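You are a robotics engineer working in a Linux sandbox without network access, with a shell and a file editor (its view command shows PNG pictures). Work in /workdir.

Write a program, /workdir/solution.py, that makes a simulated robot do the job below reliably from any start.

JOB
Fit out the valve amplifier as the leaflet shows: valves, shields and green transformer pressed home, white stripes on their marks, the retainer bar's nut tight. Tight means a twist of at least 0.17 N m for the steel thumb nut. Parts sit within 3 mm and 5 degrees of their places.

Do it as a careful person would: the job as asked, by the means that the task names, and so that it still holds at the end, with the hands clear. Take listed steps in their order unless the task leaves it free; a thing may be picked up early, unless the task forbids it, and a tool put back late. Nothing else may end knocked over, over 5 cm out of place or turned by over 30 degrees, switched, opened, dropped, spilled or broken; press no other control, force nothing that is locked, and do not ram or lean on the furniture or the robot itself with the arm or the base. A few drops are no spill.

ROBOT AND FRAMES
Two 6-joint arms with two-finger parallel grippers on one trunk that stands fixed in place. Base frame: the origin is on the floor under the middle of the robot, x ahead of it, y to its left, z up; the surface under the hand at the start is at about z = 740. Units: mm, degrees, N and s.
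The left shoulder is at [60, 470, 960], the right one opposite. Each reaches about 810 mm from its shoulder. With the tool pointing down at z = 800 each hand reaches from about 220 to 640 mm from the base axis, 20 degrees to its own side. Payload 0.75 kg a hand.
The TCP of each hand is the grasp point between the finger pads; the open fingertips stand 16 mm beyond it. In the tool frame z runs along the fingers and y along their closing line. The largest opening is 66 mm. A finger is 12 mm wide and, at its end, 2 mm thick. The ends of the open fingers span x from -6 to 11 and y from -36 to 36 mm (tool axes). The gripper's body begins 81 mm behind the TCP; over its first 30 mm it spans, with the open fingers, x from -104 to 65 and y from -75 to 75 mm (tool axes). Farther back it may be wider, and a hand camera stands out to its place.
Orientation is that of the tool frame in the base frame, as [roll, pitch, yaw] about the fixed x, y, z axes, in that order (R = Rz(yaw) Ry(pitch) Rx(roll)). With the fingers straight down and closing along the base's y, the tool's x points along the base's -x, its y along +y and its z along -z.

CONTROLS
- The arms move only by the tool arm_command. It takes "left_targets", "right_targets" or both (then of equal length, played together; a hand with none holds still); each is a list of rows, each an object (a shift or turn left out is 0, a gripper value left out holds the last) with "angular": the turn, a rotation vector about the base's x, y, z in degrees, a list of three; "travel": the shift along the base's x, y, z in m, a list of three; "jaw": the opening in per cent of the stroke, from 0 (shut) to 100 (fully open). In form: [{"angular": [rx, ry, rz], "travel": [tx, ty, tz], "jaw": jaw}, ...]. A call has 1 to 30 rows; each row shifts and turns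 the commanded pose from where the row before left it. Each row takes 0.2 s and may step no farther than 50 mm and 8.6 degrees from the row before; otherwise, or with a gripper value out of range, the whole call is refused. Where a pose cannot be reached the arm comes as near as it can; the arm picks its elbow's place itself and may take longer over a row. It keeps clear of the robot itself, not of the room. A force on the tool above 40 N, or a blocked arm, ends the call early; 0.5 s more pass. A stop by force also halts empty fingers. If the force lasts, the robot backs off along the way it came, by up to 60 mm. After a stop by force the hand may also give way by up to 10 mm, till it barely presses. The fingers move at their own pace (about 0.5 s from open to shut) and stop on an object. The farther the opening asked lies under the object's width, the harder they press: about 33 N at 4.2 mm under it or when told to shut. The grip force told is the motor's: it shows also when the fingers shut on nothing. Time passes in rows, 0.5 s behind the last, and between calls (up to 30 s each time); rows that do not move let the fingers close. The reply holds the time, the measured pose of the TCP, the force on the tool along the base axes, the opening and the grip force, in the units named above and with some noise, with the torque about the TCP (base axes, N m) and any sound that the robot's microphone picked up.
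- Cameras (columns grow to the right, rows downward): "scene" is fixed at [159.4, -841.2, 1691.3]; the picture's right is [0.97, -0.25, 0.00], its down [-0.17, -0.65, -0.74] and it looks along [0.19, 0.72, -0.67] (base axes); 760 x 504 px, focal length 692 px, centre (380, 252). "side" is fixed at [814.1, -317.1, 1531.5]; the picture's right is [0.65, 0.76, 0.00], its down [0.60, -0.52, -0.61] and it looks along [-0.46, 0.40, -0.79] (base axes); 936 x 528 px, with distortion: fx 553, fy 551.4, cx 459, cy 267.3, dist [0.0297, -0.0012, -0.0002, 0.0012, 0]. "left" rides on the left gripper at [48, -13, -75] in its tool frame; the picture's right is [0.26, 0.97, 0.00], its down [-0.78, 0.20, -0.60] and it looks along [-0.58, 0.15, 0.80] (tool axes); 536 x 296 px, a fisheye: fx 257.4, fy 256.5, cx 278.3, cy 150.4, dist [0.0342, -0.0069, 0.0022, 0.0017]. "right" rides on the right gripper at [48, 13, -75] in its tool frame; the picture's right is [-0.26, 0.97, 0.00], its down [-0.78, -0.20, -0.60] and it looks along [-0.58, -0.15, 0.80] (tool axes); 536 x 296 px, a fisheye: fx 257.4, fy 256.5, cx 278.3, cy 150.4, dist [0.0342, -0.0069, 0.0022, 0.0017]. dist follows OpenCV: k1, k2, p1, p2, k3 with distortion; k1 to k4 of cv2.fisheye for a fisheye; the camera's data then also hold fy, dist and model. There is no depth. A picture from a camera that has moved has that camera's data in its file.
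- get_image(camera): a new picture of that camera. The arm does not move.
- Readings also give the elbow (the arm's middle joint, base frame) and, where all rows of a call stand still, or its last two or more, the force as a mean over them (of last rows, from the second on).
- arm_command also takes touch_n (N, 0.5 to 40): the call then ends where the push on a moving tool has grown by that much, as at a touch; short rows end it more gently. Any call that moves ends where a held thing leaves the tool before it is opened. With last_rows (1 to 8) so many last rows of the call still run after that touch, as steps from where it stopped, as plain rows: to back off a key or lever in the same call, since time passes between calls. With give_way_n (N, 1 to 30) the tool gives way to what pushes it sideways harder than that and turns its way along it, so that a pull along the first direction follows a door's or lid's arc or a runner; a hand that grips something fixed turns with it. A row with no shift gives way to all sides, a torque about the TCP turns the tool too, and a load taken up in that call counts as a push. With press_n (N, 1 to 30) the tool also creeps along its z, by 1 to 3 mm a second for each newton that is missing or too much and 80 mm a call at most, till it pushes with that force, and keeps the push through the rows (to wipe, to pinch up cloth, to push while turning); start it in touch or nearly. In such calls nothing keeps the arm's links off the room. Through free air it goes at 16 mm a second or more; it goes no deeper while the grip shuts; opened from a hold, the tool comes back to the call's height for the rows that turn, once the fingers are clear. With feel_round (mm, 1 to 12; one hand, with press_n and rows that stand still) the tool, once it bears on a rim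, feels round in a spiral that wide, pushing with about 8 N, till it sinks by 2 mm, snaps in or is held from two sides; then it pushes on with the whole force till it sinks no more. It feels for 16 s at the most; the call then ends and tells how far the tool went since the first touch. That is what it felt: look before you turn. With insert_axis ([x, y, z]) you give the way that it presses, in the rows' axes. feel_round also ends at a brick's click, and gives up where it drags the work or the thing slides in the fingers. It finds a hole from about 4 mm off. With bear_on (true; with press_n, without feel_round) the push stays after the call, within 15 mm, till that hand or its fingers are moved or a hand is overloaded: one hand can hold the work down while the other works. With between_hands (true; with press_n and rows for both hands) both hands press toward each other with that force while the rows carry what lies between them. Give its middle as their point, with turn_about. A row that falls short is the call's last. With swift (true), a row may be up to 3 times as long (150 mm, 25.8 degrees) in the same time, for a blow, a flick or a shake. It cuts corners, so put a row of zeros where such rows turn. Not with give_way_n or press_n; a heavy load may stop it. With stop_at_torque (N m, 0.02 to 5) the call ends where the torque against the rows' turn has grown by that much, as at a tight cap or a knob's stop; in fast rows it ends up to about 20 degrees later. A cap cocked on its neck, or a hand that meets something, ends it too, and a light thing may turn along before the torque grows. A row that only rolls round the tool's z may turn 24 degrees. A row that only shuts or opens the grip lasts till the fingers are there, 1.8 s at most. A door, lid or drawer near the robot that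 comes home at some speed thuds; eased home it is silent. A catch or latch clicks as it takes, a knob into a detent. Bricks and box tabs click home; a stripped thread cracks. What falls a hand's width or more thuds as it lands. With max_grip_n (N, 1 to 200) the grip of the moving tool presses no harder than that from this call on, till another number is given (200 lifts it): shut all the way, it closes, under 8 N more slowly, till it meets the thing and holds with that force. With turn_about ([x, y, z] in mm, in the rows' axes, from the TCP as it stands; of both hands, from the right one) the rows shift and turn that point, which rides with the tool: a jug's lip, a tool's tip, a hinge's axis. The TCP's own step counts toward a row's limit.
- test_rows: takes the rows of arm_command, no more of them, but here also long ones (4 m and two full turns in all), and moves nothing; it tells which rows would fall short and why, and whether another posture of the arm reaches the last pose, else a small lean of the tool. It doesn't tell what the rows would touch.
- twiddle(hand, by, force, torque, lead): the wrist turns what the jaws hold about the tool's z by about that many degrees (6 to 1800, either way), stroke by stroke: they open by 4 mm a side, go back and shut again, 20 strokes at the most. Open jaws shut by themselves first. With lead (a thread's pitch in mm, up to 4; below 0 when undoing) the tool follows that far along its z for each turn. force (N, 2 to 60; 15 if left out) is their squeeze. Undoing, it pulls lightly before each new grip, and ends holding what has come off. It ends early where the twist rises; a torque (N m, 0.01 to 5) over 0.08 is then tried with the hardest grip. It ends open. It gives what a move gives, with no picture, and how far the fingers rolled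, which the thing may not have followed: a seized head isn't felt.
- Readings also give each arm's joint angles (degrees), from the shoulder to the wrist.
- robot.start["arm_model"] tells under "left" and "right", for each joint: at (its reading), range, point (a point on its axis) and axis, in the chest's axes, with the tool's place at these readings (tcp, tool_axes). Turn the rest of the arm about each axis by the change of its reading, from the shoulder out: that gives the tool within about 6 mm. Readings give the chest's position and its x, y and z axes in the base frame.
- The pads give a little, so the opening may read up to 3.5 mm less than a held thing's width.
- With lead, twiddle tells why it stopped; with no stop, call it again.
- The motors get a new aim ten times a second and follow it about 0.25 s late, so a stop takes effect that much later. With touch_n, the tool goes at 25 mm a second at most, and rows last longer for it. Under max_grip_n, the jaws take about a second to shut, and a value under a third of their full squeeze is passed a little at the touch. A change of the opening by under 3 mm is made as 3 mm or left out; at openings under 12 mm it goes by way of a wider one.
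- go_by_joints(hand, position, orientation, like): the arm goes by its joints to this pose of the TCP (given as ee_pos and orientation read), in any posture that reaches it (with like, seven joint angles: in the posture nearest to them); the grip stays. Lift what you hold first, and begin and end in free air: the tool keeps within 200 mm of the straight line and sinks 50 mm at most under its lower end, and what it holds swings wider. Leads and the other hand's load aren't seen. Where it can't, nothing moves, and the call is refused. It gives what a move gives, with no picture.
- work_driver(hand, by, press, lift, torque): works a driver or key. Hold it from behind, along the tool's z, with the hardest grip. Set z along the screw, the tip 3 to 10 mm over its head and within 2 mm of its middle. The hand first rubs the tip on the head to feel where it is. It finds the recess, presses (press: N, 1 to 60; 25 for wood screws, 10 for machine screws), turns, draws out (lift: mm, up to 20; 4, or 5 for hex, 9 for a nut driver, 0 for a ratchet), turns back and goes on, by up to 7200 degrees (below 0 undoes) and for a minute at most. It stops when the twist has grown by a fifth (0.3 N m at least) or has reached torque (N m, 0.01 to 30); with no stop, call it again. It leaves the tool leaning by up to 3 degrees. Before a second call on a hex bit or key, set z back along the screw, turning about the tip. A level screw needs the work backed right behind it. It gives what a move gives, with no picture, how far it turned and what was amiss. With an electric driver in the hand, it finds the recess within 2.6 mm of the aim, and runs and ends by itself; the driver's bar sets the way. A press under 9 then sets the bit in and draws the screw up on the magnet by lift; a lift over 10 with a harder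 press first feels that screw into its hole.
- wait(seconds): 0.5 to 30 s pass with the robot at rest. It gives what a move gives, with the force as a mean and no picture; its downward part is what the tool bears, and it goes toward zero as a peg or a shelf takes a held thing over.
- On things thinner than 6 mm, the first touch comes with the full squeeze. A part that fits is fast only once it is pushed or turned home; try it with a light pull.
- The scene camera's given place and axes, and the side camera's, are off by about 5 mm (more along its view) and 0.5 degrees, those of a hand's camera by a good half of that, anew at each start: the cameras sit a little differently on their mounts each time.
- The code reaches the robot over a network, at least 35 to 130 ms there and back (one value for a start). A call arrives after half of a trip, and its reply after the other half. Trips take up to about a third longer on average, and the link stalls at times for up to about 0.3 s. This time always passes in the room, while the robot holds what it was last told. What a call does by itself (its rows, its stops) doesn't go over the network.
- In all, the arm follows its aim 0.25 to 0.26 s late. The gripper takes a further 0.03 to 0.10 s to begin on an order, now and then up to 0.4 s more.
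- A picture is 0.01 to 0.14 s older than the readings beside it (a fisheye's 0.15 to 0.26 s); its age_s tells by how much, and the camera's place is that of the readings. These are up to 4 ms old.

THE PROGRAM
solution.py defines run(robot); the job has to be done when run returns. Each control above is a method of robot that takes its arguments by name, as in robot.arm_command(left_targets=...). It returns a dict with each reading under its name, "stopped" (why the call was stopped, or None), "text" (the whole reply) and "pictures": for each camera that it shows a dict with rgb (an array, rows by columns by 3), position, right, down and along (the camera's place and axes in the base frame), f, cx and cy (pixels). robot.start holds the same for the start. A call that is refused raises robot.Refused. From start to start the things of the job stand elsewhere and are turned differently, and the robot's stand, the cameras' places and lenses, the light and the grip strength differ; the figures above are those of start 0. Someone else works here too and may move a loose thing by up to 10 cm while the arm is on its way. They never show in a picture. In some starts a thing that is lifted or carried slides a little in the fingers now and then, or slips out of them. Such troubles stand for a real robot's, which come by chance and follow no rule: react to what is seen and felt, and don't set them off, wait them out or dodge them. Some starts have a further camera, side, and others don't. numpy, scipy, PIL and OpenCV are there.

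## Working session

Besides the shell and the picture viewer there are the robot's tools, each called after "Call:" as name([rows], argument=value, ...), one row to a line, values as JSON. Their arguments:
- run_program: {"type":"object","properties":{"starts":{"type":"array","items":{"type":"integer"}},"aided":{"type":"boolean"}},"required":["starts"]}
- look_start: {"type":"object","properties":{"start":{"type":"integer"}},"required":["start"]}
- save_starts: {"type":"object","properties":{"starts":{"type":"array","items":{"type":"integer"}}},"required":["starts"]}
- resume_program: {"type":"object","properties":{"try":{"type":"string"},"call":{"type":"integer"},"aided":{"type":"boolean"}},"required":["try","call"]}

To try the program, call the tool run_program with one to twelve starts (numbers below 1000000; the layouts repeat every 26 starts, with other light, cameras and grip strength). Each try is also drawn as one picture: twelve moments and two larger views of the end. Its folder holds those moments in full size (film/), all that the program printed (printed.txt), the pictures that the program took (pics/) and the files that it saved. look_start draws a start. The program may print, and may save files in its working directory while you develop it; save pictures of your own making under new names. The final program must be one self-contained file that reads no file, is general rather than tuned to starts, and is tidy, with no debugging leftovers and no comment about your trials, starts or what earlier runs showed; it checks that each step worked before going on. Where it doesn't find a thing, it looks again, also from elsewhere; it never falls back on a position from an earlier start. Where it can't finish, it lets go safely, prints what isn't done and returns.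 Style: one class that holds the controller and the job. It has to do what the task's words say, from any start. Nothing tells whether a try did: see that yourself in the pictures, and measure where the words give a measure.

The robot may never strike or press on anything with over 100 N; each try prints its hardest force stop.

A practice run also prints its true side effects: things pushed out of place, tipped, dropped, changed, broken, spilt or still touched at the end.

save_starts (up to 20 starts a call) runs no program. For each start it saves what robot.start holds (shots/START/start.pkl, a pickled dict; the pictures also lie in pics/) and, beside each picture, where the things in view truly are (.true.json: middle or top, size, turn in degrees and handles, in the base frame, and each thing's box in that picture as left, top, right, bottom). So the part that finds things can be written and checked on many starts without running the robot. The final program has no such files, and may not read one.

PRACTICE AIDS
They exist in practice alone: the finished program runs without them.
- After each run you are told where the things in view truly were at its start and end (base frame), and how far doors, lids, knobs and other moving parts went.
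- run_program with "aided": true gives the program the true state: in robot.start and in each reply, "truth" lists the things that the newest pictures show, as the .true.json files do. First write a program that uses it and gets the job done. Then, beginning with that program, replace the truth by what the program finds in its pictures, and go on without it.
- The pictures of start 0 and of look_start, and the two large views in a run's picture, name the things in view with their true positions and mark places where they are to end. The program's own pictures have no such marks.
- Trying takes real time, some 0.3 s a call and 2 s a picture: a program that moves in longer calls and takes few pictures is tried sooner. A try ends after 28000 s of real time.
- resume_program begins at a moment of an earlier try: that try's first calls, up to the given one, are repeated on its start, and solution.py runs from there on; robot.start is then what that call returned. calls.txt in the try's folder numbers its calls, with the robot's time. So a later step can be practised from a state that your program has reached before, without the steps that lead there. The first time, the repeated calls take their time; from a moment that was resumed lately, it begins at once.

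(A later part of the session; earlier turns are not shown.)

Call:
run_program(starts=[110,129,130,131,132,133,134,135,136,137,138,139])

```text
start 110: the program ran to its end; ended at 1944 s after 1099 calls; force stops 0; side effects: none; picture: runs/069_start110/film.png
truly, at the start (base frame, mm): valve amplifier middle [526.0, 155.0, 822.0], turned -85.0 degrees; retainer bar middle [341.0, -123.0, 756.0], turned -88.0 degrees; large valve middle [647.0, 65.0, 787.0], turned 175.0 degrees; large valve middle [313.0, 41.0, 787.0], turned -3.0 degrees; small valve middle [611.0, -5.0, 750.0], turned 80.0 degrees; small valve middle [406.0, -135.0, 750.0], turned 92.0 degrees; small valve middle [394.0, -23.0, 751.0], turned 39.0 degrees; green transformer middle [449.0, -80.0, 781.0], turned -73.0 degrees; valve shield middle [368.0, 260.0, 773.0], turned 15.0 degrees; valve shield middle [349.0, 184.0, 773.0], turned 149.0 degrees; valve shield middle [403.0, 75.0, 773.0], turned 41.0 degrees; steel thumb nut middle [362.0, 26.0, 747.0], turned 74.0 degrees; wooden rest middle [341.0, -123.0, 746.0], turned 2.0 degrees; teal block middle [460.0, 387.0, 777.0], turned -98.0 degrees; tall brown block middle [540.0, 387.0, 790.0], turned -97.0 degrees; orange block middle [460.0, 313.0, 765.0], turned -94.0 degrees
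truly, at the end (base frame, mm): valve amplifier middle [526.0, 155.0, 822.0], turned -85.0 degrees; retainer bar middle [570.0, 122.0, 888.0], turned -84.0 degrees; large valve middle [573.0, 85.0, 840.0], turned -85.0 degrees; large valve middle [566.0, 158.0, 840.0], turned -84.0 degrees; small valve middle [482.0, 177.0, 824.0], turned 85.0 degrees; small valve middle [487.0, 125.0, 824.0], turned -141.0 degrees; small valve middle [477.0, 229.0, 824.0], turned -9.0 degrees; green transformer middle [492.0, 71.0, 823.0], turned -83.0 degrees; valve shield middle [477.0, 229.0, 823.0], turned 42.0 degrees; valve shield middle [482.0, 177.0, 823.0], turned 169.0 degrees; valve shield middle [487.0, 125.0, 823.0], turned -52.0 degrees; steel thumb nut middle [569.0, 121.0, 899.0], turned 94.0 degrees; teal block middle [460.0, 387.0, 777.0], turned -98.0 degrees; short cream block middle [380.0, 387.0, 752.0], turned -97.0 degrees; tall brown block middle [540.0, 387.0, 790.0], turned -97.0 degrees; orange block middle [460.0, 313.0, 765.0], turned -94.0 degrees
small valve: a small valve is not where it was
The amplifier is fitted out.

start 129: the program ran to its end; ended at 1433 s after 958 calls; force stops 0; side effects: none; picture: runs/069_start129/film.png
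truly, at the start (base frame, mm): valve amplifier middle [506.0, 8.0, 822.0], turned -95.0 degrees; retainer bar middle [357.0, -178.0, 756.0], turned -90.0 degrees; large valve middle [635.0, -49.0, 787.0], turned -44.0 degrees; large valve middle [677.0, -219.0, 787.0], turned -96.0 degrees; small valve middle [378.0, -84.0, 768.0], turned 80.0 degrees; small valve middle [317.0, -188.0, 768.0], turned -69.0 degrees; small valve middle [310.0, -112.0, 768.0], turned 40.0 degrees; green transformer middle [430.0, -227.0, 781.0], turned -67.0 degrees; valve shield middle [370.0, 158.0, 773.0], turned -149.0 degrees; valve shield middle [380.0, -15.0, 773.0], turned -83.0 degrees; valve shield middle [342.0, 104.0, 773.0], turned -96.0 degrees; steel thumb nut middle [374.0, 36.0, 747.0], turned -167.0 degrees; short cream block middle [380.0, 213.0, 752.0], turned -90.0 degrees; orange block middle [460.0, 213.0, 765.0], turned -94.0 degrees; short cream block middle [380.0, 287.0, 752.0], turned -97.0 degrees; teal block middle [460.0, 287.0, 777.0], turned -98.0 degrees
truly, at the end (base frame, mm): valve amplifier middle [506.0, 8.0, 822.0], turned -95.0 degrees; retainer bar middle [543.0, -33.0, 888.0], turned -95.0 degrees; large valve middle [540.0, -69.0, 840.0], turned -95.0 degrees; large valve middle [546.0, 5.0, 840.0], turned -95.0 degrees; small valve middle [462.0, -14.0, 824.0], turned 63.0 degrees; small valve middle [466.0, 37.0, 824.0], turned -13.0 degrees; small valve middle [471.0, 89.0, 824.0], turned 5.0 degrees; green transformer middle [457.0, -68.0, 823.0], turned -93.0 degrees; valve shield middle [471.0, 89.0, 823.0], turned -118.0 degrees; valve shield middle [462.0, -14.0, 823.0], turned 11.0 degrees; valve shield middle [466.0, 37.0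, 823.0], turned 164.0 degrees; steel thumb nut middle [543.0, -32.0, 899.0], turned -156.0 degrees; teal block middle [460.0, 287.0, 777.0], turned -98.0 degrees; teal block middle [460.0, 573.0, 777.0], turned -88.0 degrees; short cream block middle [380.0, 287.0, 752.0], turned -97.0 degrees; short cream block middle [380.0, 573.0, 752.0], turned -93.0 degrees
retainer bar: the retainer bar does not come down on the valves
The amplifier is fitted out.

start 130: the program ran to its end; ended at 1400 s after 829 calls; force stops 0; side effects: none; picture: runs/069_start130/film.png
truly, at the start (base frame, mm): valve amplifier middle [461.0, 57.0, 822.0], turned -93.0 degrees; retainer bar middle [317.0, -125.0, 756.0], turned -80.0 degrees; large valve middle [610.0, -66.0, 787.0], turned -35.0 degrees; large valve middle [622.0, -154.0, 787.0], turned 85.0 degrees; small valve middle [604.0, -13.0, 768.0], turned -164.0 degrees; small valve middle [271.0, -24.0, 768.0], turned -52.0 degrees; small valve middle [561.0, -206.0, 768.0], turned 65.0 degrees; green transformer middle [393.0, -161.0, 781.0], turned -65.0 degrees; valve shield middle [309.0, 85.0, 773.0], turned 87.0 degrees; valve shield middle [326.0, 140.0, 773.0], turned -177.0 degrees; valve shield middle [342.0, 202.0, 773.0], turned 31.0 degrees; steel thumb nut middle [263.0, 230.0, 747.0], turned -92.0 degrees; wooden rest middle [317.0, -125.0, 746.0], turned 10.0 degrees; valve rack middle [468.0, -131.0, 751.0], turned -90.0 degrees; mixer faceplate middle [465.0, -325.0, 751.0], turned -88.0 degrees; short cream block middle [330.0, 263.0, 752.0], turned -90.0 degrees
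truly, at the end (base frame, mm): valve amplifier middle [461.0, 57.0, 822.0], turned -93.0 degrees; retainer bar middle [500.0, 17.0, 888.0], turned -93.0 degrees; large valve middle [501.0, 55.0, 840.0], turned -94.0 degrees; large valve middle [497.0, -19.0, 840.0], turned -94.0 degrees; small valve middle [420.0, 85.0, 824.0], turned 133.0 degrees; small valve middle [417.0, 33.0, 824.0], turned 34.0 degrees; small valve middle [423.0, 137.0, 824.0], turned 27.0 degrees; green transformer middle [415.0, -21.0, 823.0], turned -94.0 degrees; valve shield middle [423.0, 137.0, 823.0], turned 21.0 degrees; valve shield middle [420.0, 85.0, 823.0], turned 163.0 degrees; valve shield middle [417.0, 33.0, 823.0], turned 24.0 degrees; steel thumb nut middle [499.0, 18.0, 899.0], turned -19.0 degrees; teal block middle [410.0, 337.0, 777.0], turned -98.0 degrees; tall brown block middle [490.0, 337.0, 790.0], turned -97.0 degrees; short cream block middle [330.0, 337.0, 752.0], turned -97.0 degrees; dowelled board middle [480.0, 480.0, 755.0], turned -90.0 degrees
The amplifier is fitted out.

start 131: the program ran to its end; ended at 1473 s after 844 calls; force stops 0; side effects: none; picture: runs/069_start131/film.png
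truly, at the start (base frame, mm): valve amplifier middle [495.0, 150.0, 822.0], turned 76.0 degrees; retainer bar middle [312.0, -110.0, 756.0], turned -100.0 degrees; large valve middle [468.0, -111.0, 798.0], turned -125.0 degrees; large valve middle [543.0, -111.0, 798.0], turned -40.0 degrees; small valve middle [356.0, 67.0, 768.0], turned 139.0 degrees; small valve middle [377.0, -154.0, 768.0], turned 110.0 degrees; small valve middle [555.0, 6.0, 751.0], turned -25.0 degrees; green transformer middle [614.0, -61.0, 770.0], turned 165.0 degrees; valve shield middle [304.0, 124.0, 773.0], turned -176.0 degrees; valve shield middle [309.0, 38.0, 773.0], turned -170.0 degrees; valve shield middle [304.0, 202.0, 773.0], turned -27.0 degrees; steel thumb nut middle [359.0, 255.0, 747.0], turned -136.0 degrees; wooden rest middle [312.0, -110.0, 746.0], turned -10.0 degrees; short cream block middle [330.0, 313.0, 752.0], turned -90.0 degrees; orange block middle [410.0, 313.0, 765.0], turned -94.0 degrees; valve rack middle [468.0, -81.0, 751.0], turned -90.0 degrees
truly, at the end (base frame, mm): valve amplifier middle [495.0, 150.0, 822.0], turned 76.0 degrees; retainer bar middle [466.0, 195.0, 888.0], turned -104.0 degrees; large valve middle [456.0, 160.0, 840.0], turned 76.0 degrees; large valve middle [475.0, 232.0, 840.0], turned 76.0 degrees; small valve middle [529.0, 115.0, 824.0], turned 45.0 degrees; small valve middle [516.0, 64.0, 824.0], turned 71.0 degrees; small valve middle [542.0, 165.0, 824.0], turned 132.0 degrees; green transformer middle [556.0, 217.0, 823.0], turned 76.0 degrees; valve shield middle [516.0, 64.0, 823.0], turned 167.0 degrees; valve shield middle [542.0, 165.0, 823.0], turned 106.0 degrees; valve shield middle [529.0, 115.0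, 823.0], turned -13.0 degrees; steel thumb nut middle [466.0, 196.0, 899.0], turned -179.0 degrees; teal block middle [410.0, 387.0, 777.0], turned -98.0 degrees; tall brown block middle [490.0, 387.0, 790.0], turned -97.0 degrees; short cream block middle [330.0, 387.0, 752.0], turned -97.0 degrees; open mixer middle [475.0, -490.0, 770.0], turned -90.0 degrees
The amplifier is fitted out.

start 132: the program ran to its end; ended at 1124 s after 680 calls; force stops 0; side effects: none; picture: runs/069_start132/film.png
truly, at the start (base frame, mm): valve amplifier middle [445.0, 156.0, 822.0], turned -89.0 degrees; retainer bar middle [312.0, -29.0, 756.0], turned -100.0 degrees; large valve middle [493.0, -62.0, 798.0], turned -127.0 degrees; large valve middle [568.0, -65.0, 798.0], turned -42.0 degrees; small valve middle [294.0, 184.0, 768.0], turned -124.0 degrees; small valve middle [376.0, -21.0, 768.0], turned 171.0 degrees; small valve middle [267.0, -33.0, 768.0], turned -159.0 degrees; green transformer middle [559.0, 168.0, 770.0], turned 176.0 degrees; valve shield middle [325.0, 134.0, 773.0], turned -92.0 degrees; valve shield middle [273.0, 99.0, 773.0], turned 140.0 degrees; valve shield middle [607.0, 78.0, 773.0], turned 80.0 degrees; steel thumb nut middle [427.0, 303.0, 747.0], turned -64.0 degrees; wooden rest middle [312.0, -29.0, 746.0], turned -10.0 degrees; valve rack middle [494.0, -32.0, 751.0], turned -92.0 degrees; mixer faceplate middle [465.0, -225.0, 751.0], turned -88.0 degrees; orange block middle [410.0, 363.0, 765.0], turned -94.0 degrees
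truly, at the end (base frame, mm): valve amplifier middle [445.0, 156.0, 822.0], turned -89.0 degrees; retainer bar middle [484.0, 120.0, 888.0], turned -89.0 degrees; large valve middle [485.0, 156.0, 840.0], turned -91.0 degrees; large valve middle [486.0, 82.0, 840.0], turned -88.0 degrees; small valve middle [402.0, 233.0, 824.0], turned -108.0 degrees; small valve middle [403.0, 129.0, 824.0], turned 96.0 degrees; small valve middle [402.0, 181.0, 824.0], turned -66.0 degrees; green transformer middle [404.0, 75.0, 823.0], turned -88.0 degrees; valve shield middle [402.0, 181.0, 823.0], turned 166.0 degrees; valve shield middle [402.0, 233.0, 823.0], turned -145.0 degrees; valve shield middle [403.0, 129.0, 823.0], turned 43.0 degrees; steel thumb nut middle [485.0, 119.0, 899.0], turned -26.0 degrees; teal block middle [410.0, 437.0, 777.0], turned -98.0 degrees; tall brown block middle [490.0, 437.0, 790.0], turned -97.0 degrees; orange block middle [410.0, 363.0, 765.0], turned -94.0 degrees; short cream block middle [330.0, 437.0, 752.0], turned -97.0 degrees
The amplifier is fitted out.

start 133: the program ran to its end; ended at 1788 s after 1106 calls; force stops 1, the hardest at 40 N; side effects: none; picture: runs/069_start133/film.png
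truly, at the start (base frame, mm): valve amplifier middle [502.0, 114.0, 822.0], turned -89.0 degrees; retainer bar middle [335.0, -82.0, 756.0], turned -85.0 degrees; large valve middle [310.0, 113.0, 787.0], turned -59.0 degrees; large valve middle [341.0, -179.0, 787.0], turned 89.0 degrees; small valve middle [651.0, -103.0, 768.0], turned 14.0 degrees; small valve middle [640.0, 157.0, 782.0], turned 90.0 degrees; small valve middle [678.0, -163.0, 768.0], turned 33.0 degrees; green transformer middle [656.0, -10.0, 770.0], turned -88.0 degrees; valve shield middle [348.0, 191.0, 773.0], turned 162.0 degrees; valve shield middle [363.0, 247.0, 773.0], turned 140.0 degrees; valve shield middle [370.0, 15.0, 773.0], turned 42.0 degrees; steel thumb nut middle [635.0, 158.0, 747.0], turned 36.0 degrees; wooden rest middle [335.0, -82.0, 746.0], turned 5.0 degrees; valve rack middle [518.0, -81.0, 751.0], turned -90.0 degrees; mixer faceplate middle [515.0, -275.0, 751.0], turned -88.0 degrees; short cream block middle [380.0, 313.0, 752.0], turned -90.0 degrees
truly, at the end (base frame, mm): valve amplifier middle [501.0, 114.0, 822.0], turned -89.0 degrees; retainer bar middle [492.0, 82.0, 794.0], turned -87.0 degrees; large valve middle [541.0, 115.0, 840.0], turned -90.0 degrees; large valve middle [542.0, 41.0, 840.0], turned -89.0 degrees; small valve middle [459.0, 87.0, 824.0], turned -59.0 degrees; small valve middle [458.0, 139.0, 824.0], turned 54.0 degrees; small valve middle [457.0, 191.0, 824.0], turned -56.0 degrees; green transformer middle [460.0, 33.0, 823.0], turned -87.0 degrees; valve shield middle [457.0, 191.0, 823.0], turned 46.0 degrees; valve shield middle [458.0, 139.0, 823.0], turned 158.0 degrees; valve shield middle [459.0, 87.0, 823.0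], turned -2.0 degrees; steel thumb nut middle [541.0, 78.0, 899.0], turned -6.0 degrees; teal block middle [460.0, 387.0, 777.0], turned -98.0 degrees; short cream block middle [380.0, 387.0, 752.0], turned -97.0 degrees; tall brown block middle [540.0, 387.0, 790.0], turned -97.0 degrees; orange block middle [460.0, 313.0, 765.0], turned -94.0 degrees
small valve: the small valve did not snap in
thumb nut: the fingers did not close on the thumb nut
thumb nut: the fingers met something over a thumb nut
thumb nut: the left arm was stopped: stopped in row 3 (left hand): the force on the tool passed its limit at 40 N (the readings are from after the stop); the commanded pose is now the measured one
The amplifier is fitted out.

start 134: the program ran to its end; ended at 2060 s after 1239 calls; force stops 0; side effects: none; picture: runs/069_start134/film.png
truly, at the start (base frame, mm): valve amplifier middle [443.0, 32.0, 822.0], turned -89.0 degrees; retainer bar middle [311.0, -213.0, 756.0], turned -95.0 degrees; large valve middle [577.0, -50.0, 787.0], turned -12.0 degrees; large valve middle [623.0, -200.0, 787.0], turned -35.0 degrees; small valve middle [573.0, 5.0, 768.0], turned -175.0 degrees; small valve middle [323.0, -129.0, 750.0], turned -164.0 degrees; small valve middle [269.0, -30.0, 768.0], turned 47.0 degrees; green transformer middle [390.0, -205.0, 781.0], turned -69.0 degrees; valve shield middle [338.0, -73.0, 773.0], turned 17.0 degrees; valve shield middle [306.0, 76.0, 773.0], turned -37.0 degrees; valve shield middle [318.0, 21.0, 773.0], turned 84.0 degrees; steel thumb nut middle [285.0, -86.0, 747.0], turned 180.0 degrees; wooden rest middle [311.0, -212.0, 746.0], turned -4.0 degrees; short cream block middle [330.0, 213.0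, 752.0], turned -90.0 degrees; orange block middle [410.0, 213.0, 765.0], turned -94.0 degrees; teal block middle [410.0, 287.0, 777.0], turned -98.0 degrees
truly, at the end (base frame, mm): valve amplifier middle [444.0, 32.0, 822.0], turned -88.0 degrees; retainer bar middle [485.0, -2.0, 888.0], turned -88.0 degrees; large valve middle [484.0, 34.0, 840.0], turned -88.0 degrees; large valve middle [486.0, -40.0, 840.0], turned -90.0 degrees; small valve middle [402.0, 5.0, 824.0], turned -120.0 degrees; small valve middle [401.0, 57.0, 824.0], turned -57.0 degrees; small valve middle [399.0, 109.0, 824.0], turned 148.0 degrees; green transformer middle [404.0, -49.0, 823.0], turned -86.0 degrees; valve shield middle [399.0, 109.0, 823.0], turned -37.0 degrees; valve shield middle [401.0, 57.0, 823.0], turned -127.0 degrees; valve shield middle [402.0, 5.0, 823.0], turned 92.0 degrees; steel thumb nut middle [485.0, -3.0, 899.0], turned 174.0 degrees; teal block middle [410.0, 287.0, 777.0], turned -98.0 degrees; tall brown block middle [490.0, 287.0, 790.0], turned -97.0 degrees; dowelled board middle [480.0, 430.0, 755.0], turned -90.0 degrees; mixer faceplate middle [465.0, -375.0, 751.0], turned -88.0 degrees
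small valve: the small valve did not snap in
small valve: the fingers did not close on the small valve
small valve: a small valve is not where it was
large valve: the stripe of the large valve has to be looked at again
large valve: the stripe of the large valve has to be looked at again
The amplifier is fitted out.

start 135: the program ran to its end; ended at 1484 s after 898 calls; force stops 0; side effects: none; picture: runs/069_start135/film.png
truly, at the start (base frame, mm): valve amplifier middle [471.0, -9.0, 822.0], turned 88.0 degrees; retainer bar middle [302.0, -235.0, 756.0], turned -93.0 degrees; large valve middle [259.0, -131.0, 787.0], turned -158.0 degrees; large valve middle [321.0, -64.0, 787.0], turned -115.0 degrees; small valve middle [355.0, -124.0, 782.0], turned 151.0 degrees; small valve middle [345.0, -204.0, 768.0], turned 36.0 degrees; small valve middle [591.0, -159.0, 768.0], turned -47.0 degrees; green transformer middle [393.0, -261.0, 781.0], turned -65.0 degrees; valve shield middle [278.0, -7.0, 773.0], turned -10.0 degrees; valve shield middle [275.0, 159.0, 773.0], turned 63.0 degrees; valve shield middle [330.0, 54.0, 773.0], turned 132.0 degrees; steel thumb nut middle [351.0, -121.0, 747.0], turned 106.0 degrees; orange block middle [410.0, 163.0, 765.0], turned -94.0 degrees; short cream block middle [330.0, 163.0, 752.0], turned -90.0 degrees; teal block middle [410.0, 237.0, 777.0], turned -98.0 degrees; short cream block middle [330.0, 237.0, 752.0], turned -97.0 degrees
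truly, at the end (base frame, mm): valve amplifier middle [470.0, -9.0, 822.0], turned 88.0 degrees; retainer bar middle [432.0, 29.0, 888.0], turned 88.0 degrees; large valve middle [433.0, 67.0, 840.0], turned 88.0 degrees; large valve middle [430.0, -7.0, 840.0], turned 89.0 degrees; small valve middle [511.0, -36.0, 824.0], turned 114.0 degrees; small valve middle [510.0, -88.0, 824.0], turned 100.0 degrees; green transformer middle [515.0, 70.0, 823.0], turned 88.0 degrees; valve shield middle [511.0, -36.0, 823.0], turned -39.0 degrees; valve shield middle [510.0, -88.0, 823.0], turned 42.0 degrees; valve shield middle [513.0, 16.0, 823.0], turned -124.0 degrees; steel thumb nut middle [432.0, 30.0, 899.0], turned 132.0 degrees; teal block middle [410.0, 523.0, 777.0], turned -88.0 degrees; mixer faceplate middle [465.0, -425.0, 751.0], turned -88.0 degrees; short cream block middle [330.0, 523.0, 752.0], turned -93.0 degrees; dowelled board middle [480.0, 380.0, 755.0], turned -90.0 degrees; teal block middle [410.0, 237.0, 777.0], turned -98.0 degrees
large valve: the stripe of the large valve has to be looked at again
thumb nut: the right hand is held up by something
The amplifier is fitted out.

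start 136: the program ran to its end; ended at 1817 s after 1019 calls; force stops 1, the hardest at 40 N; side effects: none; picture: runs/069_start136/film.png
truly, at the start (base frame, mm): valve amplifier middle [526.0, 155.0, 822.0], turned -85.0 degrees; retainer bar middle [341.0, -123.0, 756.0], turned -88.0 degrees; large valve middle [647.0, 65.0, 787.0], turned 175.0 degrees; large valve middle [313.0, 41.0, 787.0], turned -3.0 degrees; small valve middle [611.0, -5.0, 750.0], turned 80.0 degrees; small valve middle [406.0, -135.0, 750.0], turned 92.0 degrees; small valve middle [394.0, -23.0, 751.0], turned 39.0 degrees; green transformer middle [449.0, -80.0, 781.0], turned -73.0 degrees; valve shield middle [368.0, 260.0, 773.0], turned 15.0 degrees; valve shield middle [349.0, 184.0, 773.0], turned 149.0 degrees; valve shield middle [403.0, 75.0, 773.0], turned 41.0 degrees; steel thumb nut middle [362.0, 26.0, 747.0], turned 74.0 degrees; teal block middle [460.0, 387.0, 777.0], turned -98.0 degrees; orange block middle [460.0, 313.0, 765.0], turned -94.0 degrees; short cream block middle [380.0, 313.0, 752.0], turned -90.0 degrees; short cream block middle [380.0, 387.0, 752.0], turned -97.0 degrees
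truly, at the end (base frame, mm): valve amplifier middle [520.0, 156.0, 822.0], turned -86.0 degrees; retainer bar middle [563.0, 122.0, 888.0], turned -86.0 degrees; large valve middle [565.0, 84.0, 840.0], turned -84.0 degrees; large valve middle [560.0, 158.0, 840.0], turned -86.0 degrees; small valve middle [477.0, 179.0, 824.0], turned -30.0 degrees; small valve middle [480.0, 127.0, 824.0], turned -134.0 degrees; small valve middle [473.0, 231.0, 824.0], turned -19.0 degrees; green transformer middle [484.0, 73.0, 823.0], turned -83.0 degrees; valve shield middle [477.0, 179.0, 823.0], turned 7.0 degrees; valve shield middle [473.0, 231.0, 823.0], turned -153.0 degrees; valve shield middle [480.0, 127.0, 823.0], turned -24.0 degrees; steel thumb nut middle [563.0, 121.0, 899.0], turned -25.0 degrees; teal block middle [460.0, 387.0, 777.0], turned -98.0 degrees; short cream block middle [380.0, 387.0, 752.0], turned -97.0 degrees; tall brown block middle [540.0, 387.0, 790.0], turned -97.0 degrees; short cream block middle [380.0, 313.0, 752.0], turned -90.0 degrees
large valve: the left arm was stopped: stopped in row 2 (left hand): the force on the tool passed its limit at 40 N (the readings are from after the stop); the commanded pose is now the measured one
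The amplifier is fitted out.

start 137: the program ran to its end; ended at 1268 s after 736 calls; force stops 0; side effects: none; picture: runs/069_start137/film.png
truly, at the start (base frame, mm): valve amplifier middle [483.0, 169.0, 822.0], turned 170.0 degrees; retainer bar middle [290.0, -72.0, 756.0], turned -93.0 degrees; large valve middle [333.0, 33.0, 787.0], turned 1.0 degrees; large valve middle [611.0, -95.0, 787.0], turned 159.0 degrees; small valve middle [299.0, -174.0, 768.0], turned -128.0 degrees; small valve middle [286.0, 40.0, 768.0], turned 45.0 degrees; small valve middle [321.0, 139.0, 768.0], turned 172.0 degrees; green transformer middle [383.0, -124.0, 781.0], turned -63.0 degrees; valve shield middle [312.0, 264.0, 773.0], turned 1.0 degrees; valve shield middle [581.0, 10.0, 773.0], turned -50.0 degrees; valve shield middle [418.0, 15.0, 773.0], turned 97.0 degrees; steel thumb nut middle [282.0, 16.0, 747.0], turned 136.0 degrees; wooden rest middle [290.0, -72.0, 746.0], turned -3.0 degrees; valve rack middle [456.0, -91.0, 751.0], turned -88.0 degrees; orange block middle [410.0, 313.0, 765.0], turned -94.0 degrees; teal block middle [410.0, 387.0, 777.0], turned -98.0 degrees
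truly, at the end (base frame, mm): valve amplifier middle [483.0, 169.0, 822.0], turned 170.0 degrees; retainer bar middle [440.0, 135.0, 888.0], turned -10.0 degrees; large valve middle [404.0, 142.0, 840.0], turned 169.0 degrees; large valve middle [477.0, 130.0, 840.0], turned 170.0 degrees; small valve middle [465.0, 215.0, 824.0], turned -119.0 degrees; small valve middle [567.0, 198.0, 824.0], turned 37.0 degrees; small valve middle [516.0, 206.0, 824.0], turned 96.0 degrees; green transformer middle [412.0, 224.0, 823.0], turned 170.0 degrees; valve shield middle [516.0, 206.0, 823.0], turned -18.0 degrees; valve shield middle [567.0, 198.0, 823.0], turned 114.0 degrees; valve shield middle [465.0, 215.0, 823.0], turned 35.0 degrees; steel thumb nut middle [440.0, 136.0, 899.0], turned 78.0 degrees; teal block middle [410.0, 387.0, 777.0], turned -98.0 degrees; tall brown block middle [490.0, 387.0, 790.0], turned -97.0 degrees; short cream block middle [330.0, 387.0, 752.0], turned -97.0 degrees; orange block middle [410.0, 313.0, 765.0], turned -94.0 degrees
The amplifier is fitted out.

start 138: the program ran to its end; ended at 1896 s after 1294 calls; force stops 2, the hardest at 40 N; side effects: none; picture: runs/069_start138/film.png
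truly, at the start (base frame, mm): valve amplifier middle [519.0, 95.0, 822.0], turned 73.0 degrees; retainer bar middle [299.0, -119.0, 756.0], turned -102.0 degrees; large valve middle [462.0, -154.0, 798.0], turned -119.0 degrees; large valve middle [615.0, -150.0, 787.0], turned -179.0 degrees; small valve middle [285.0, -219.0, 768.0], turned 179.0 degrees; small valve middle [298.0, -21.0, 768.0], turned 35.0 degrees; small valve middle [355.0, -26.0, 768.0], turned 113.0 degrees; green transformer middle [388.0, -162.0, 781.0], turned -59.0 degrees; valve shield middle [353.0, 205.0, 773.0], turned -162.0 degrees; valve shield middle [373.0, 49.0, 773.0], turned 68.0 degrees; valve shield middle [283.0, 192.0, 773.0], turned -162.0 degrees; steel thumb nut middle [312.0, 125.0, 747.0], turned 171.0 degrees; valve rack middle [459.0, -124.0, 751.0], turned -84.0 degrees; wooden rest middle [299.0, -119.0, 746.0], turned -12.0 degrees; mixer faceplate middle [465.0, -325.0, 751.0], turned -88.0 degrees; short cream block middle [330.0, 263.0, 752.0], turned -90.0 degrees
truly, at the end (base frame, mm): valve amplifier middle [515.0, 92.0, 822.0], turned 70.0 degrees; retainer bar middle [490.0, 140.0, 888.0], turned -109.0 degrees; large valve middle [503.0, 175.0, 840.0], turned 69.0 degrees; large valve middle [478.0, 105.0, 840.0], turned 71.0 degrees; small valve middle [529.0, 4.0, 824.0], turned 120.0 degrees; small valve middle [546.0, 53.0, 824.0], turned 106.0 degrees; small valve middle [564.0, 102.0, 824.0], turned 55.0 degrees; green transformer middle [582.0, 153.0, 823.0], turned 74.0 degrees; valve shield middle [546.0, 53.0, 823.0], turned 63.0 degrees; valve shield middle [564.0, 102.0, 823.0], turned 108.0 degrees; valve shield middle [529.0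, 4.0, 823.0], turned -170.0 degrees; steel thumb nut middle [490.0, 140.0, 899.0], turned -116.0 degrees; teal block middle [410.0, 337.0, 777.0], turned -98.0 degrees; tall brown block middle [490.0, 337.0, 790.0], turned -97.0 degrees; short cream block middle [330.0, 337.0, 752.0], turned -97.0 degrees; dowelled board middle [480.0, 480.0, 755.0], turned -90.0 degrees
large valve: a large valve is not where it was
large valve: the large valve is held wrongly for its place
large valve: the large valve is held wrongly for its place
shield: a small valve popped out under its shield
shield: a small valve popped out under its shield
small valve: the right arm was stopped: stopped in row 10 (right hand): the force on the tool passed its limit at 40 N (the readings are from after the stop); the commanded pose is now the measured one
shield: a small valve popped out under its shield
retainer bar: the amplifier is not where it was
thumb nut: the left arm was stopped: stopped in row 5 (left hand): the held thing left the tool; the commanded pose is now the measured one
thumb nut: the thumb nut slipped out of the fingers
thumb nut: the fingers did not close on the thumb nut
thumb nut: the fingers did not close on the thumb nut
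thumb nut: the fingers did not close on the thumb nut
thumb nut: the fingers did not close on the thumb nut
thumb nut: the fingers did not close on the thumb nut
thumb nut: the fingers did not close on the thumb nut
thumb nut: the fingers did not close on the thumb nut
Not fitted: 1 thumb nut.

start 139: the program ran to its end; ended at 1276 s after 788 calls; force stops 0; side effects: none; picture: runs/069_start139/film.png
truly, at the start (base frame, mm): valve amplifier middle [451.0, 86.0, 822.0], turned -93.0 degrees; retainer bar middle [315.0, -112.0, 756.0], turned -94.0 degrees; large valve middle [476.0, -181.0, 798.0], turned -126.0 degrees; large valve middle [623.0, -115.0, 787.0], turned 34.0 degrees; small valve middle [601.0, -60.0, 768.0], turned 73.0 degrees; small valve middle [358.0, -204.0, 768.0], turned 61.0 degrees; small valve middle [303.0, -184.0, 768.0], turned 52.0 degrees; green transformer middle [571.0, 8.0, 770.0], turned -96.0 degrees; valve shield middle [271.0, 31.0, 773.0], turned 7.0 degrees; valve shield middle [312.0, 204.0, 773.0], turned 92.0 degrees; valve shield middle [324.0, 97.0, 773.0], turned -55.0 degrees; steel thumb nut middle [323.0, -18.0, 747.0], turned 93.0 degrees; orange block middle [410.0, 263.0, 765.0], turned -94.0 degrees; short cream block middle [330.0, 263.0, 752.0], turned -90.0 degrees; teal block middle [410.0, 337.0, 777.0], turned -98.0 degrees; orange block middle [490.0, 263.0, 765.0], turned -88.0 degrees
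truly, at the end (base frame, mm): valve amplifier middle [445.0, 83.0, 822.0], turned -96.0 degrees; retainer bar middle [481.0, 41.0, 888.0], turned -96.0 degrees; large valve middle [485.0, 79.0, 840.0], turned -97.0 degrees; large valve middle [477.0, 5.0, 840.0], turned -97.0 degrees; small valve middle [400.0, 62.0, 824.0], turned 86.0 degrees; small valve middle [412.0, 165.0, 824.0], turned 40.0 degrees; small valve middle [406.0, 114.0, 824.0], turned 130.0 degrees; green transformer middle [394.0, 8.0, 823.0], turned -95.0 degrees; valve shield middle [412.0, 165.0, 823.0], turned 38.0 degrees; valve shield middle [406.0, 114.0, 823.0], turned -14.0 degrees; valve shield middle [400.0, 62.0, 823.0], turned -82.0 degrees; steel thumb nut middle [481.0, 42.0, 899.0], turned 37.0 degrees; teal block middle [410.0, 337.0, 777.0], turned -98.0 degrees; tall brown block middle [490.0, 337.0, 790.0], turned -97.0 degrees; short cream block middle [330.0, 337.0, 752.0], turned -97.0 degrees; open mixer middle [475.0, -540.0, 770.0], turned -90.0 degrees
large valve: the large valve did not snap in
The amplifier is fitted out.
```

```bash
cd /workdir && cp solution.py solution_069.py && ls runs/069_start133 runs/069_start133/pics | head -40; cat runs/069_start133/printed.txt | tail -20; cat src/80_job.py
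```

```text
runs/069_start133:
calls.txt
film
film.png
pics
printed.txt
solution.py

runs/069_start133/pics:
000_left.json
000_left.png
000_right.json
000_right.png
000_scene.json
000_scene.png
000_side.json
000_side.png
004_left.json
004_left.png
006_left.json
006_left.png
008_left.json
008_left.png
011_left.json
011_left.png
013_left.json
013_left.png
015_left.json
015_left.png
018_left.json
018_left.png
020_left.json
020_left.png
022_left.json
022_left.png
025_left.json
025_left.png
027_left.json
027_left.png
029_left.json
small valve: the small valve did not snap in
thumb nut: the fingers did not close on the thumb nut
thumb nut: the fingers met something over a thumb nut
thumb nut: the left arm was stopped: stopped in row 3 (left hand): the force on the tool passed its limit at 40 N (the readings are from after the stop); the commanded pose is now the measured one
The amplifier is fitted out.

    # ---------------------------------------------------------------- the job

    def take_stock(self, views):
        """Finds the bench, the fixtures and the parts in the views of a survey."""
        self.find_bench(views)
        self.find_rack(views)
        self.find_neighbours(views)
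        self.find_loose(views)
        self.back = max([self.back] + [part.foot[0] + SHAPES[part.kind].radius + 20.0 for part in self.parts])
        self.near = max(self.front + 35.0, min((part.foot[0] + 10.0 for part in self.parts), default=0.0))
        for bar in self.loose("bar"):
            self.fixtures.append(np.array([*bar.foot[:2], bearing(bar.frame[:, 0]), 20.0, 24.0, 0.0, TABLE + 13.0]))
        self.failures = dict.fromkeys(self.steps(), 0)

    def steps(self):
        """The places to fill, in the leaflet's order; where that is free, the awkward ones first."""
        valves = self.in_order([(kind, spot) for kind, spots in SOCKETS.items() for spot in spots])
        return valves + self.in_order([("shield", spot) for spot in SOCKETS["small"]], valves) + [("bar", POST), ("nut", POST)]

    def filled(self, kind, spot):
        return any(part.kind == kind and part.home == spot for part in self.parts)

    def advance(self, kind, spot):
        """Carries one part: to its place, or out of harm's way."""
        if self.lost or not any(part.kind == kind and part.seat in (None, spot) for part in self.parts):
            self.look_again()
        arm = next((arm for arm in self.arms.values() if arm.holds), None)
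        if arm is None:
            for part in self.parts:
                if part.kind == kind and kind in STRIPES and part.others is None and not part.home:
                    self.seek_stripe(part)
            move = self.next_move(kind, spot)
            push = self.best_push(move.part) if move.merit < -6.0 and not move.part.seat else None
            if push:
                return self.slide(push)
            if move.merit < -12.5:
                raise Trouble(f"neither hand can take the {NAMES[kind]} to its place")
            arm = move.arm
            move.part.tried.append((arm, move.axes))
            self.take(move)
            if move.aside or not move.part.seat:
                self.lift(arm)
            if move.aside:
                return self.set_down(arm, *move.aside)
        elif arm.holds.kind != kind or arm.holds.misses % 2 == 0:
            return self.put_away(arm)
        arm.holds.misses += 1
        return {"shield": self.cover, "bar": self.lay_bar, "nut": self.screw_on}.get(kind, self.plug_in)(arm, spot)

    def recover(self):
        """Gets the hands into free air after a step has gone wrong; a part that is fast, or only needs a new grip, stays in its seat."""
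        for arm in self.arms.values():
            part, height = arm.holds, self.tool_pose(arm)[0][2]
            seated = part and part.seat and self.held_pose(arm)[0][2] < (POST_TOP if part.seat == POST else RIM) + 1.5
            if seated and (part.home or part.turned or part.others is not None or part.kind in SOCKETS and part.doubt > FAIR and part.misses % 3):
                self.put_at(part, *self.held_pose(arm))
                self.release(arm)
            elif part and height < 950.0:
                self.lift(arm)
            elif height < 950.0:
                self.rise(arm, min(height + 80.0, 960.0))

    def work(self):
        """Fills place after place; a step that goes wrong is tried again, or later where the order is free."""
        troubled = False
        for _ in range(80):
            left = [step for step in self.failures if not self.filled(*step)]
            step = min(left, key=lambda step: (STAGES[step[0]], self.failures[step] // 3), default=None)
            if step is None or self.failures[step] >= 9:
                return
            try:
                if troubled:
                    self.recover()
                troubled = False
                self.advance(*step)
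            except (Trouble, ValueError, self.robot.Refused) as trouble:
                print(f"{NAMES[step[0]]}: {trouble}")
                self.failures[step], troubled = self.failures[step] + 1, True

    def withdraw(self):
        """Puts down what the hands still hold and takes them clear."""
        for attempt in range(3):
            try:
                self.recover()
                for arm in self.arms.values():
                    if arm.holds and attempt < 2:
                        self.put_away(arm)
                    self.retire(arm)
                return
            except (Trouble, self.robot.Refused) as trouble:
                print(trouble)

    def run(self):
        try:
            self.take_stock(self.survey())
            self.work()
        except (Trouble, self.robot.Refused) as trouble:
            print(trouble)
        self.withdraw()
        left = {kind: count - sum(part.kind == kind and bool(part.home) for part in self.parts) for kind, count in COUNTS.items()}
        left = ", ".join(f"{count} {NAMES[kind]}" for kind, count in left.items() if count)
        print(f"Not fitted: {left}." if left else "The amplifier is fitted out.")
```

View /workdir/runs/069_start133/film.png

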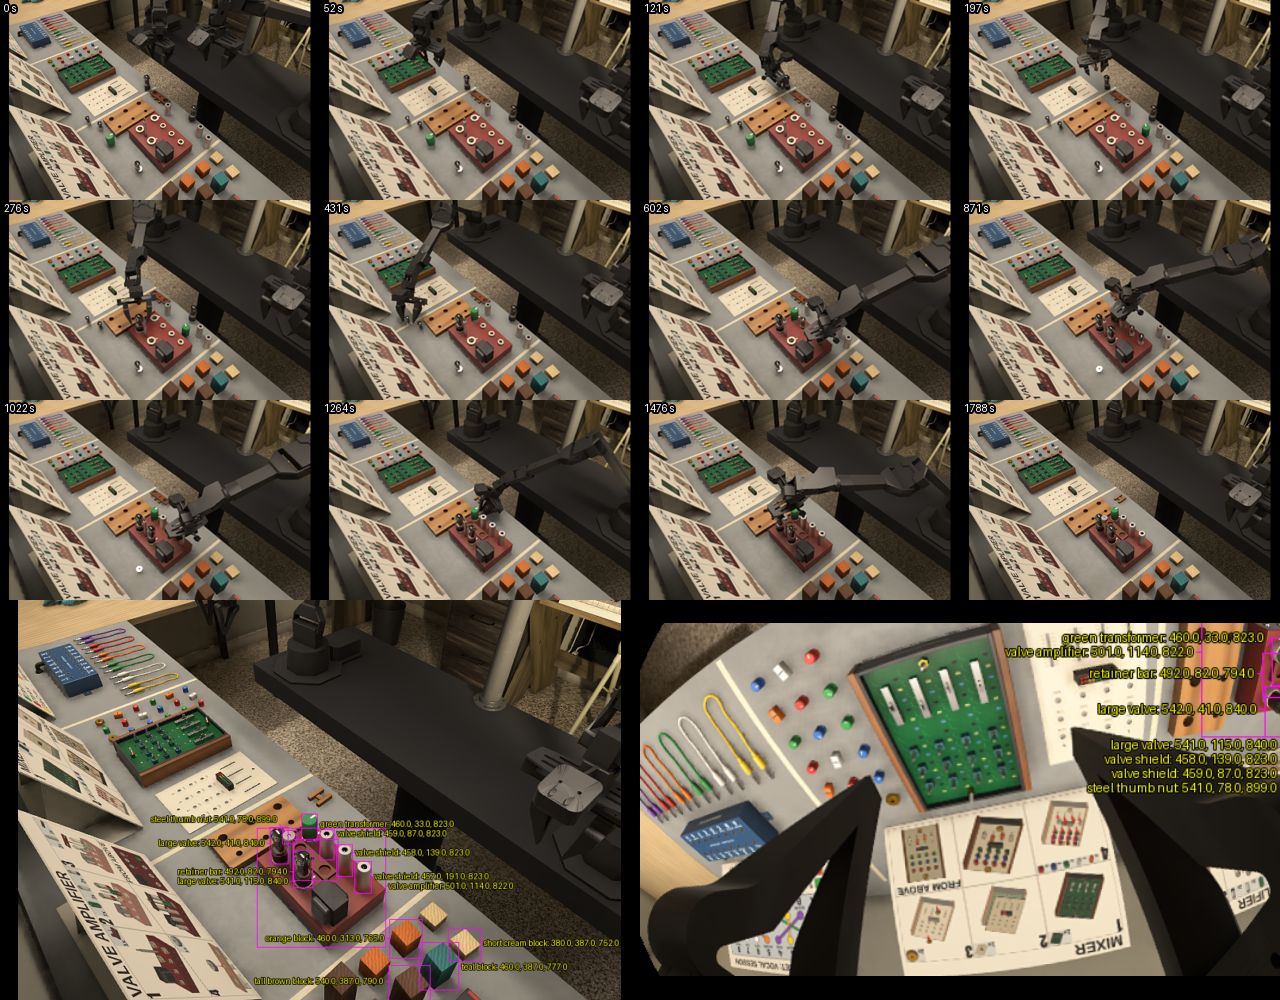

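```bash
cd /workdir && cat src/75_fit.py
```

```text
    # ---------------------------------------------------------------- putting parts on the amplifier

    def sight_again(self, views):
        """Corrects the amplifier's pose as this hand sees it; once the bar is on, that tells best where the post is."""
        arm, views = views[0].arm, [self.past_load(view) for view in views]
        sighting = self.sight_amp(views, arm.amp, (3.0, 0.7), (7, 3, 2, 1.5))
        if self.filled("bar", POST):
            foot, frame = self.home_pose("bar", POST, sighting.amp if len(views) == 1 else arm.amp)
            fit = self.fit(views, "bar", foot, frame, (5.0, 5.0, 3.0, 1.0, 1.0, 8.0) if len(views) == 1 else (2.0, 2.0, 1.0, 1.0, 1.0, 8.0), (7, 3, 2))
            if fit.share > 0.45:
                arm.amp = (fit.foot - sighting.amp[1] @ np.append(POST, POST_SHOULDER - DECK), sighting.amp[1])
                return
        if sighting.share > 0.45:
            arm.amp = sighting.amp
        elif len(views) == 1:
            self.lost.append(self.amp[0])
            raise Trouble("the amplifier is not where it was")

    def line_up(self, arm, spot, level):
        """Brings the held part's foot over a spot of the amplifier by sight."""
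        part, arm.amp = arm.holds, self.amp
        frame, merit = self.best_turn(arm, *self.home_pose(part.kind, spot), False)
        if merit < min(part.merit, 0.0) - 3.0:
            raise Trouble(f"the {NAMES[part.kind]} is held wrongly for its place")
        frame = arm.amp[1].T @ frame

        def over(height):
            return self.hand_for(part, self.on_amp(*spot, level + height, arm.amp), arm.amp[1] @ frame)

        points = self.on_amp(*spot, level) + rings({"bar": (45.0, -35.0), "nut": (30.0, -13.0), "shield": (26.0, RIM - level)}.get(part.kind, (20.0, 0.0)))[::4]
        self.travel(arm, self.vantage(arm, *over(14.0), points, self.solids(part)), rest=2)
        views = [self.inspect(arm)]
        self.sight_again(views)
        self.travel(arm, self.joints_for(arm, *over(14.0)), rest=2)
        self.sight_again(views + [self.inspect(arm)])
        self.move(arm, *over(6.0), 6.0, rest=2)
        self.settle(arm, part.inside[0], self.on_amp(*spot, level + 6.0, arm.amp), 4.0, 2.0)

    def turn_of(self, arm, part, frame):
        """How far the part in this hand is turned about the upright of these axes."""
        return bearing(frame.T @ self.held_pose(arm, part.inside)[1][:, 0])

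    def free_turns(self, arm, part, foot, frame):
        """The range of turns through which the hand can go round a seated part, from where it is."""
        turns = np.arange(-240.0, 241.0, 4.0)
        places, axes = self.hand_for(part, foot, frame @ spin(2, self.turn_of(arm, part, frame) + turns))
        merit = self.rate(arm, part.kind, foot, frame, places, axes, self.solids(part))
        here = np.argmin(np.abs(turns) + 999.0 * (merit < -50.0))
        runs = ndimage.label(merit > max(min(merit[np.abs(turns - turns[here]) < 42.0].max() - 2.5, 2.0, merit[here] - 0.3), -50.0))[0]
        free = turns[runs == runs[here]] if runs[here] else np.zeros(1)
        return free.min(), free.max()

    def swivel(self, arm, foot, frame, angle, **options):
        """Carries the hand round the axis of the seated part that it holds, bearing on it lightly."""
        part, strain = arm.holds, self.strain(arm, foot, 2.0)
        start, joints, path = self.turn_of(arm, part, frame), arm.joints, []
        count = int(abs(angle) / 6.0) + 1
        for share in np.arange(1, count + 1) / count:
            joints = self.joints_for(arm, *self.hand_for(part, foot, frame @ spin(2, start + share * angle)), joints)
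            path.append(joints + strain)
        self.follow(arm, path, rest=2, **options)

    def regrip(self, arm, foot, frame, angle):
        """Lets a seated part go and takes it again this much farther round."""
        part = arm.holds
        self.put_at(part, foot, frame @ spin(2, self.turn_of(arm, part, frame)))
        self.release(arm)
        part.inside = (part.planned[0] * (1, 0, 1), part.planned[1] @ spin(2, bearing(part.planned[1].T @ part.inside[1][:, 0]) - angle))
        self.set_jaw(arm, self.opening_for(arm, part, *self.hand_for(part, foot, part.frame)), 1)
        self.reach_for(arm, part)
        self.clasp(arm, part)

    def turn_by(self, arm, foot, frame, angle):
        """Turns a seated part, with new grips where the hand runs out of room."""
        part = arm.holds
        for _ in range(16):
            low, high = self.free_turns(arm, part, foot, frame)
            step = np.clip(angle, low - 2.0, high + 2.0)
            if abs(step) < min(abs(angle), 12.0):
                self.regrip(arm, foot, frame, np.clip(-angle - 12.0 * np.sign(angle), low, high))
                continue
            before = self.turn_of(arm, part, frame)
            self.swivel(arm, foot, frame, step)
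            angle -= step + wrap(self.turn_of(arm, part, frame) - before - step)
            if abs(angle) < 0.7:
                return
        raise Trouble(f"there is no room to turn the {NAMES[part.kind]}")

    def stripe_to_mark(self, arm, foot, frame):
        """Turns a seated part till its stripe is at the mark; a stripe that is in doubt is read anew on the way."""
        part = arm.holds
        for _ in range(4):
            if part.doubt > SURE:
                self.read_stripe(part, [self.inspect(arm, False)])
            turn = self.turn_of(arm, part, frame)
            if abs(turn) < 1.0:
                break
            self.turn_by(arm, foot, frame, -turn)
            if part.doubt > FAIR:
                break
        if part.doubt > FAIR:
            raise Trouble(f"the stripe of the {NAMES[part.kind]} has to be looked at again")

    def stripe_miss(self, part):
        """Looks at a fitted part from the side of its mark; gives how far the stripe is off it."""
        part.doubt, part.looked = 20.0, np.zeros(360)
        arm = self.view_stripe(part)
        miss = bearing(self.home_pose(part.kind, part.seat, arm.amp)[1].T @ part.frame[:, 0]) * (part.doubt < FAIR)
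        self.put_at(part, *self.home_pose(part.kind, part.seat))
        part.doubt = 1.0
        return miss

    def true_up(self, part):
        """Checks the stripe of a fitted part; if that is off its mark, the part is twisted loose, to be turned and pressed home anew."""
        while part.home and part.misses < 7:
            miss = self.stripe_miss(part)
            if abs(miss) < min(2.4 + 0.3 * part.misses, 3.9):
                return
            move, part.misses = self.grip_in_place(part), part.misses + 1
            self.take(move)
            arm, foot, frame = move.arm, self.spot(move.arm, part.inside[0]), self.home_pose(part.kind, part.seat, move.arm.amp)[1]
            low, high = self.free_turns(arm, part, foot, frame)
            for angle in (7.0, 10.0, 13.0):
                if part.home:
                    self.swivel(arm, foot, frame, angle if min(high, 14.0) - miss > miss - max(low, -14.0) else -angle)
            if not part.home:
                self.move(arm, self.tool_pose(arm)[0] + 6.0 * UP, self.tool_pose(arm)[1], 6.0, rest=2)
                self.sink(arm, part.inside[0], foot[2] + 2.0)
            self.put_at(part, foot, frame @ spin(2, self.turn_of(arm, part, frame)))
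            part.others, part.doubt, self.pops = None, 2.0 * FAIR, []
            self.release(arm)

    def plug_in(self, arm, spot):
        """Seats the held valve or transformer in its socket, turns it to its mark and presses it home."""
        part = arm.holds
        if not part.seat:
            self.line_up(arm, spot, RIM)
            mouth = self.on_amp(*spot, RIM, arm.amp)
            if not self.land(arm, part.inside[0], mouth, RIM - SHAPES[part.kind].home, 2.6 if part.kind == "small" else 5.0):
                raise Trouble(f"the {NAMES[part.kind]} did not go into its socket")
            part.seat, foot = spot, self.spot(arm, part.inside[0])
            if part.kind in STRIPES and np.hypot(*(foot - mouth)[:2]) > 3.0:
                self.regrip(arm, np.append(mouth[:2], foot[2]), arm.amp[1], 0.0)
        foot = self.spot(arm, part.inside[0])
        if part.kind in STRIPES and part.others is None:
            self.stripe_to_mark(arm, foot, self.home_pose(part.kind, spot, arm.amp)[1])
        self.touch_down(arm, part.inside[0], foot - 2.0 * UP, part.kind not in STRIPES)
        self.press_home(arm, foot)
        if part.kind in STRIPES:
            self.true_up(part)

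    def press_home(self, arm, foot):
        """Presses the seated part till it snaps in; one that was in before and only doubted need not snap."""
        part = arm.holds
        self.press(arm, foot)
        if not part.home:
            if part.others is None:
                part.doubt = max(part.doubt, 2.0 * FAIR)
                raise Trouble(f"the {NAMES[part.kind]} did not snap in")
            self.suspect(part.others)
        self.leave_home(arm, part.seat)

    def leave_home(self, arm, spot):
        part = arm.holds
        part.seat, part.home, part.others = spot, spot, None
        self.put_at(part, *self.home_pose(part.kind, spot))
        self.release(arm)

    def cover(self, arm, spot):
        """Lowers the held shield over a small valve, which a touch from the side would loosen, and presses it onto the socket."""
        part, top = arm.holds, SHAPES["small"].home + SHAPES["small"].height
        if not part.seat:
            self.line_up(arm, spot, top - 2.5)
            point, axes, rim = part.inside[0], self.tool_pose(arm)[1], self.on_amp(*spot, RIM, arm.amp)
            self.aim_over(arm, point, self.on_amp(*spot, top - 10.0, arm.amp))
            if self.touch_down(arm, point, self.on_amp(*spot, top - 7.5, arm.amp), False) > 1.5 or not self.lower(arm, point, rim + 2.0 * UP, axes):
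                raise Trouble("the shield does not slide down over its valve")
            if not self.hop(arm, point, rim):
                raise Trouble("the shield does not go over its socket")
            part.seat = spot
            self.sink(arm, point, RIM - 10.0)
            if not self.filled("small", spot):
                raise Trouble("a small valve popped out under its shield")
        self.press_home(arm, self.spot(arm, part.inside[0]))

    def onto_post(self, arm, depth):
        """Lines the hole of the held part up with the post and lets it sink this far."""
        part = arm.holds
        self.line_up(arm, POST, POST_TOP)
        if not self.land(arm, part.inside[0], self.on_amp(*POST, POST_TOP, arm.amp), depth, 0.5 * depth - 1.0):
            raise Trouble(f"the {NAMES[part.kind]} did not go onto the post")

    def lay_bar(self, arm, spot):
        """Lowers the bar over the post till it lies on the post's shoulder and the large valves."""
        self.onto_post(arm, 12.0)
        home, point = self.home_pose("bar", spot, arm.amp)[0], arm.holds.inside[0]
        if self.touch_down(arm, point, home - 2.0 * UP) > 4.5 and not self.seek(arm, point, home, 2.0):
            raise Trouble("the retainer bar does not come down on the valves")
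        self.leave_home(arm, spot)

    def stroke(self, arm, foot, frame, angle):
        """Turns the nut by a stroke; tells whether the twist stopped it."""
        try:
            self.swivel(arm, foot, frame, angle, stop_at_torque=TIGHT)
        except Trouble:
            if "torque" not in (self.reply["stopped"] or ""):
                raise
            return True
        return False

    def screw_on(self, arm, spot):
        """Sets the nut on the post and turns it down, stroke by stroke, till the twist stops it twice running."""
        part = arm.holds
        if not part.seat:
            self.onto_post(arm, 9.0)
            part.seat, part.turned = spot, 1.0
        foot, frame, stops, spent = self.spot(arm, part.inside[0]), arm.amp[1], 0, False
        while part.turned < 2.0 * 360.0 * NUT_RUN / PITCH:
            low, high = self.free_turns(arm, part, foot, frame)
            if high - low < 12.0:
                raise Trouble("there is no room to turn the thumb nut")
            if spent or low > -20.0:
                self.regrip(arm, foot, frame, min(high, 150.0 + low))
                foot = foot + 0.6 * (self.spot(arm, part.inside[0]) - foot) * (1, 1, 0)
                low = self.free_turns(arm, part, foot, frame)[0]
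            before = self.turn_of(arm, part, frame)
            stops = stops + 1 if self.stroke(arm, foot, frame, np.clip(low, -150.0, -12.0)) else 0
            turn, spent = abs(wrap(self.turn_of(arm, part, frame) - before)), not stops
            if stops > 1 and turn < 15.0 and part.turned > 180.0 * NUT_RUN / PITCH:
                self.leave_home(arm, spot)
                return
            part.turned += max(turn, 10.0)
            foot = foot + 0.6 * (self.spot(arm, part.inside[0]) - foot) * (1, 1, 0) - UP * PITCH * turn / 360.0 * (part.turned < 360.0 * NUT_RUN / PITCH)
        raise Trouble("the thumb nut does not get tight")
```

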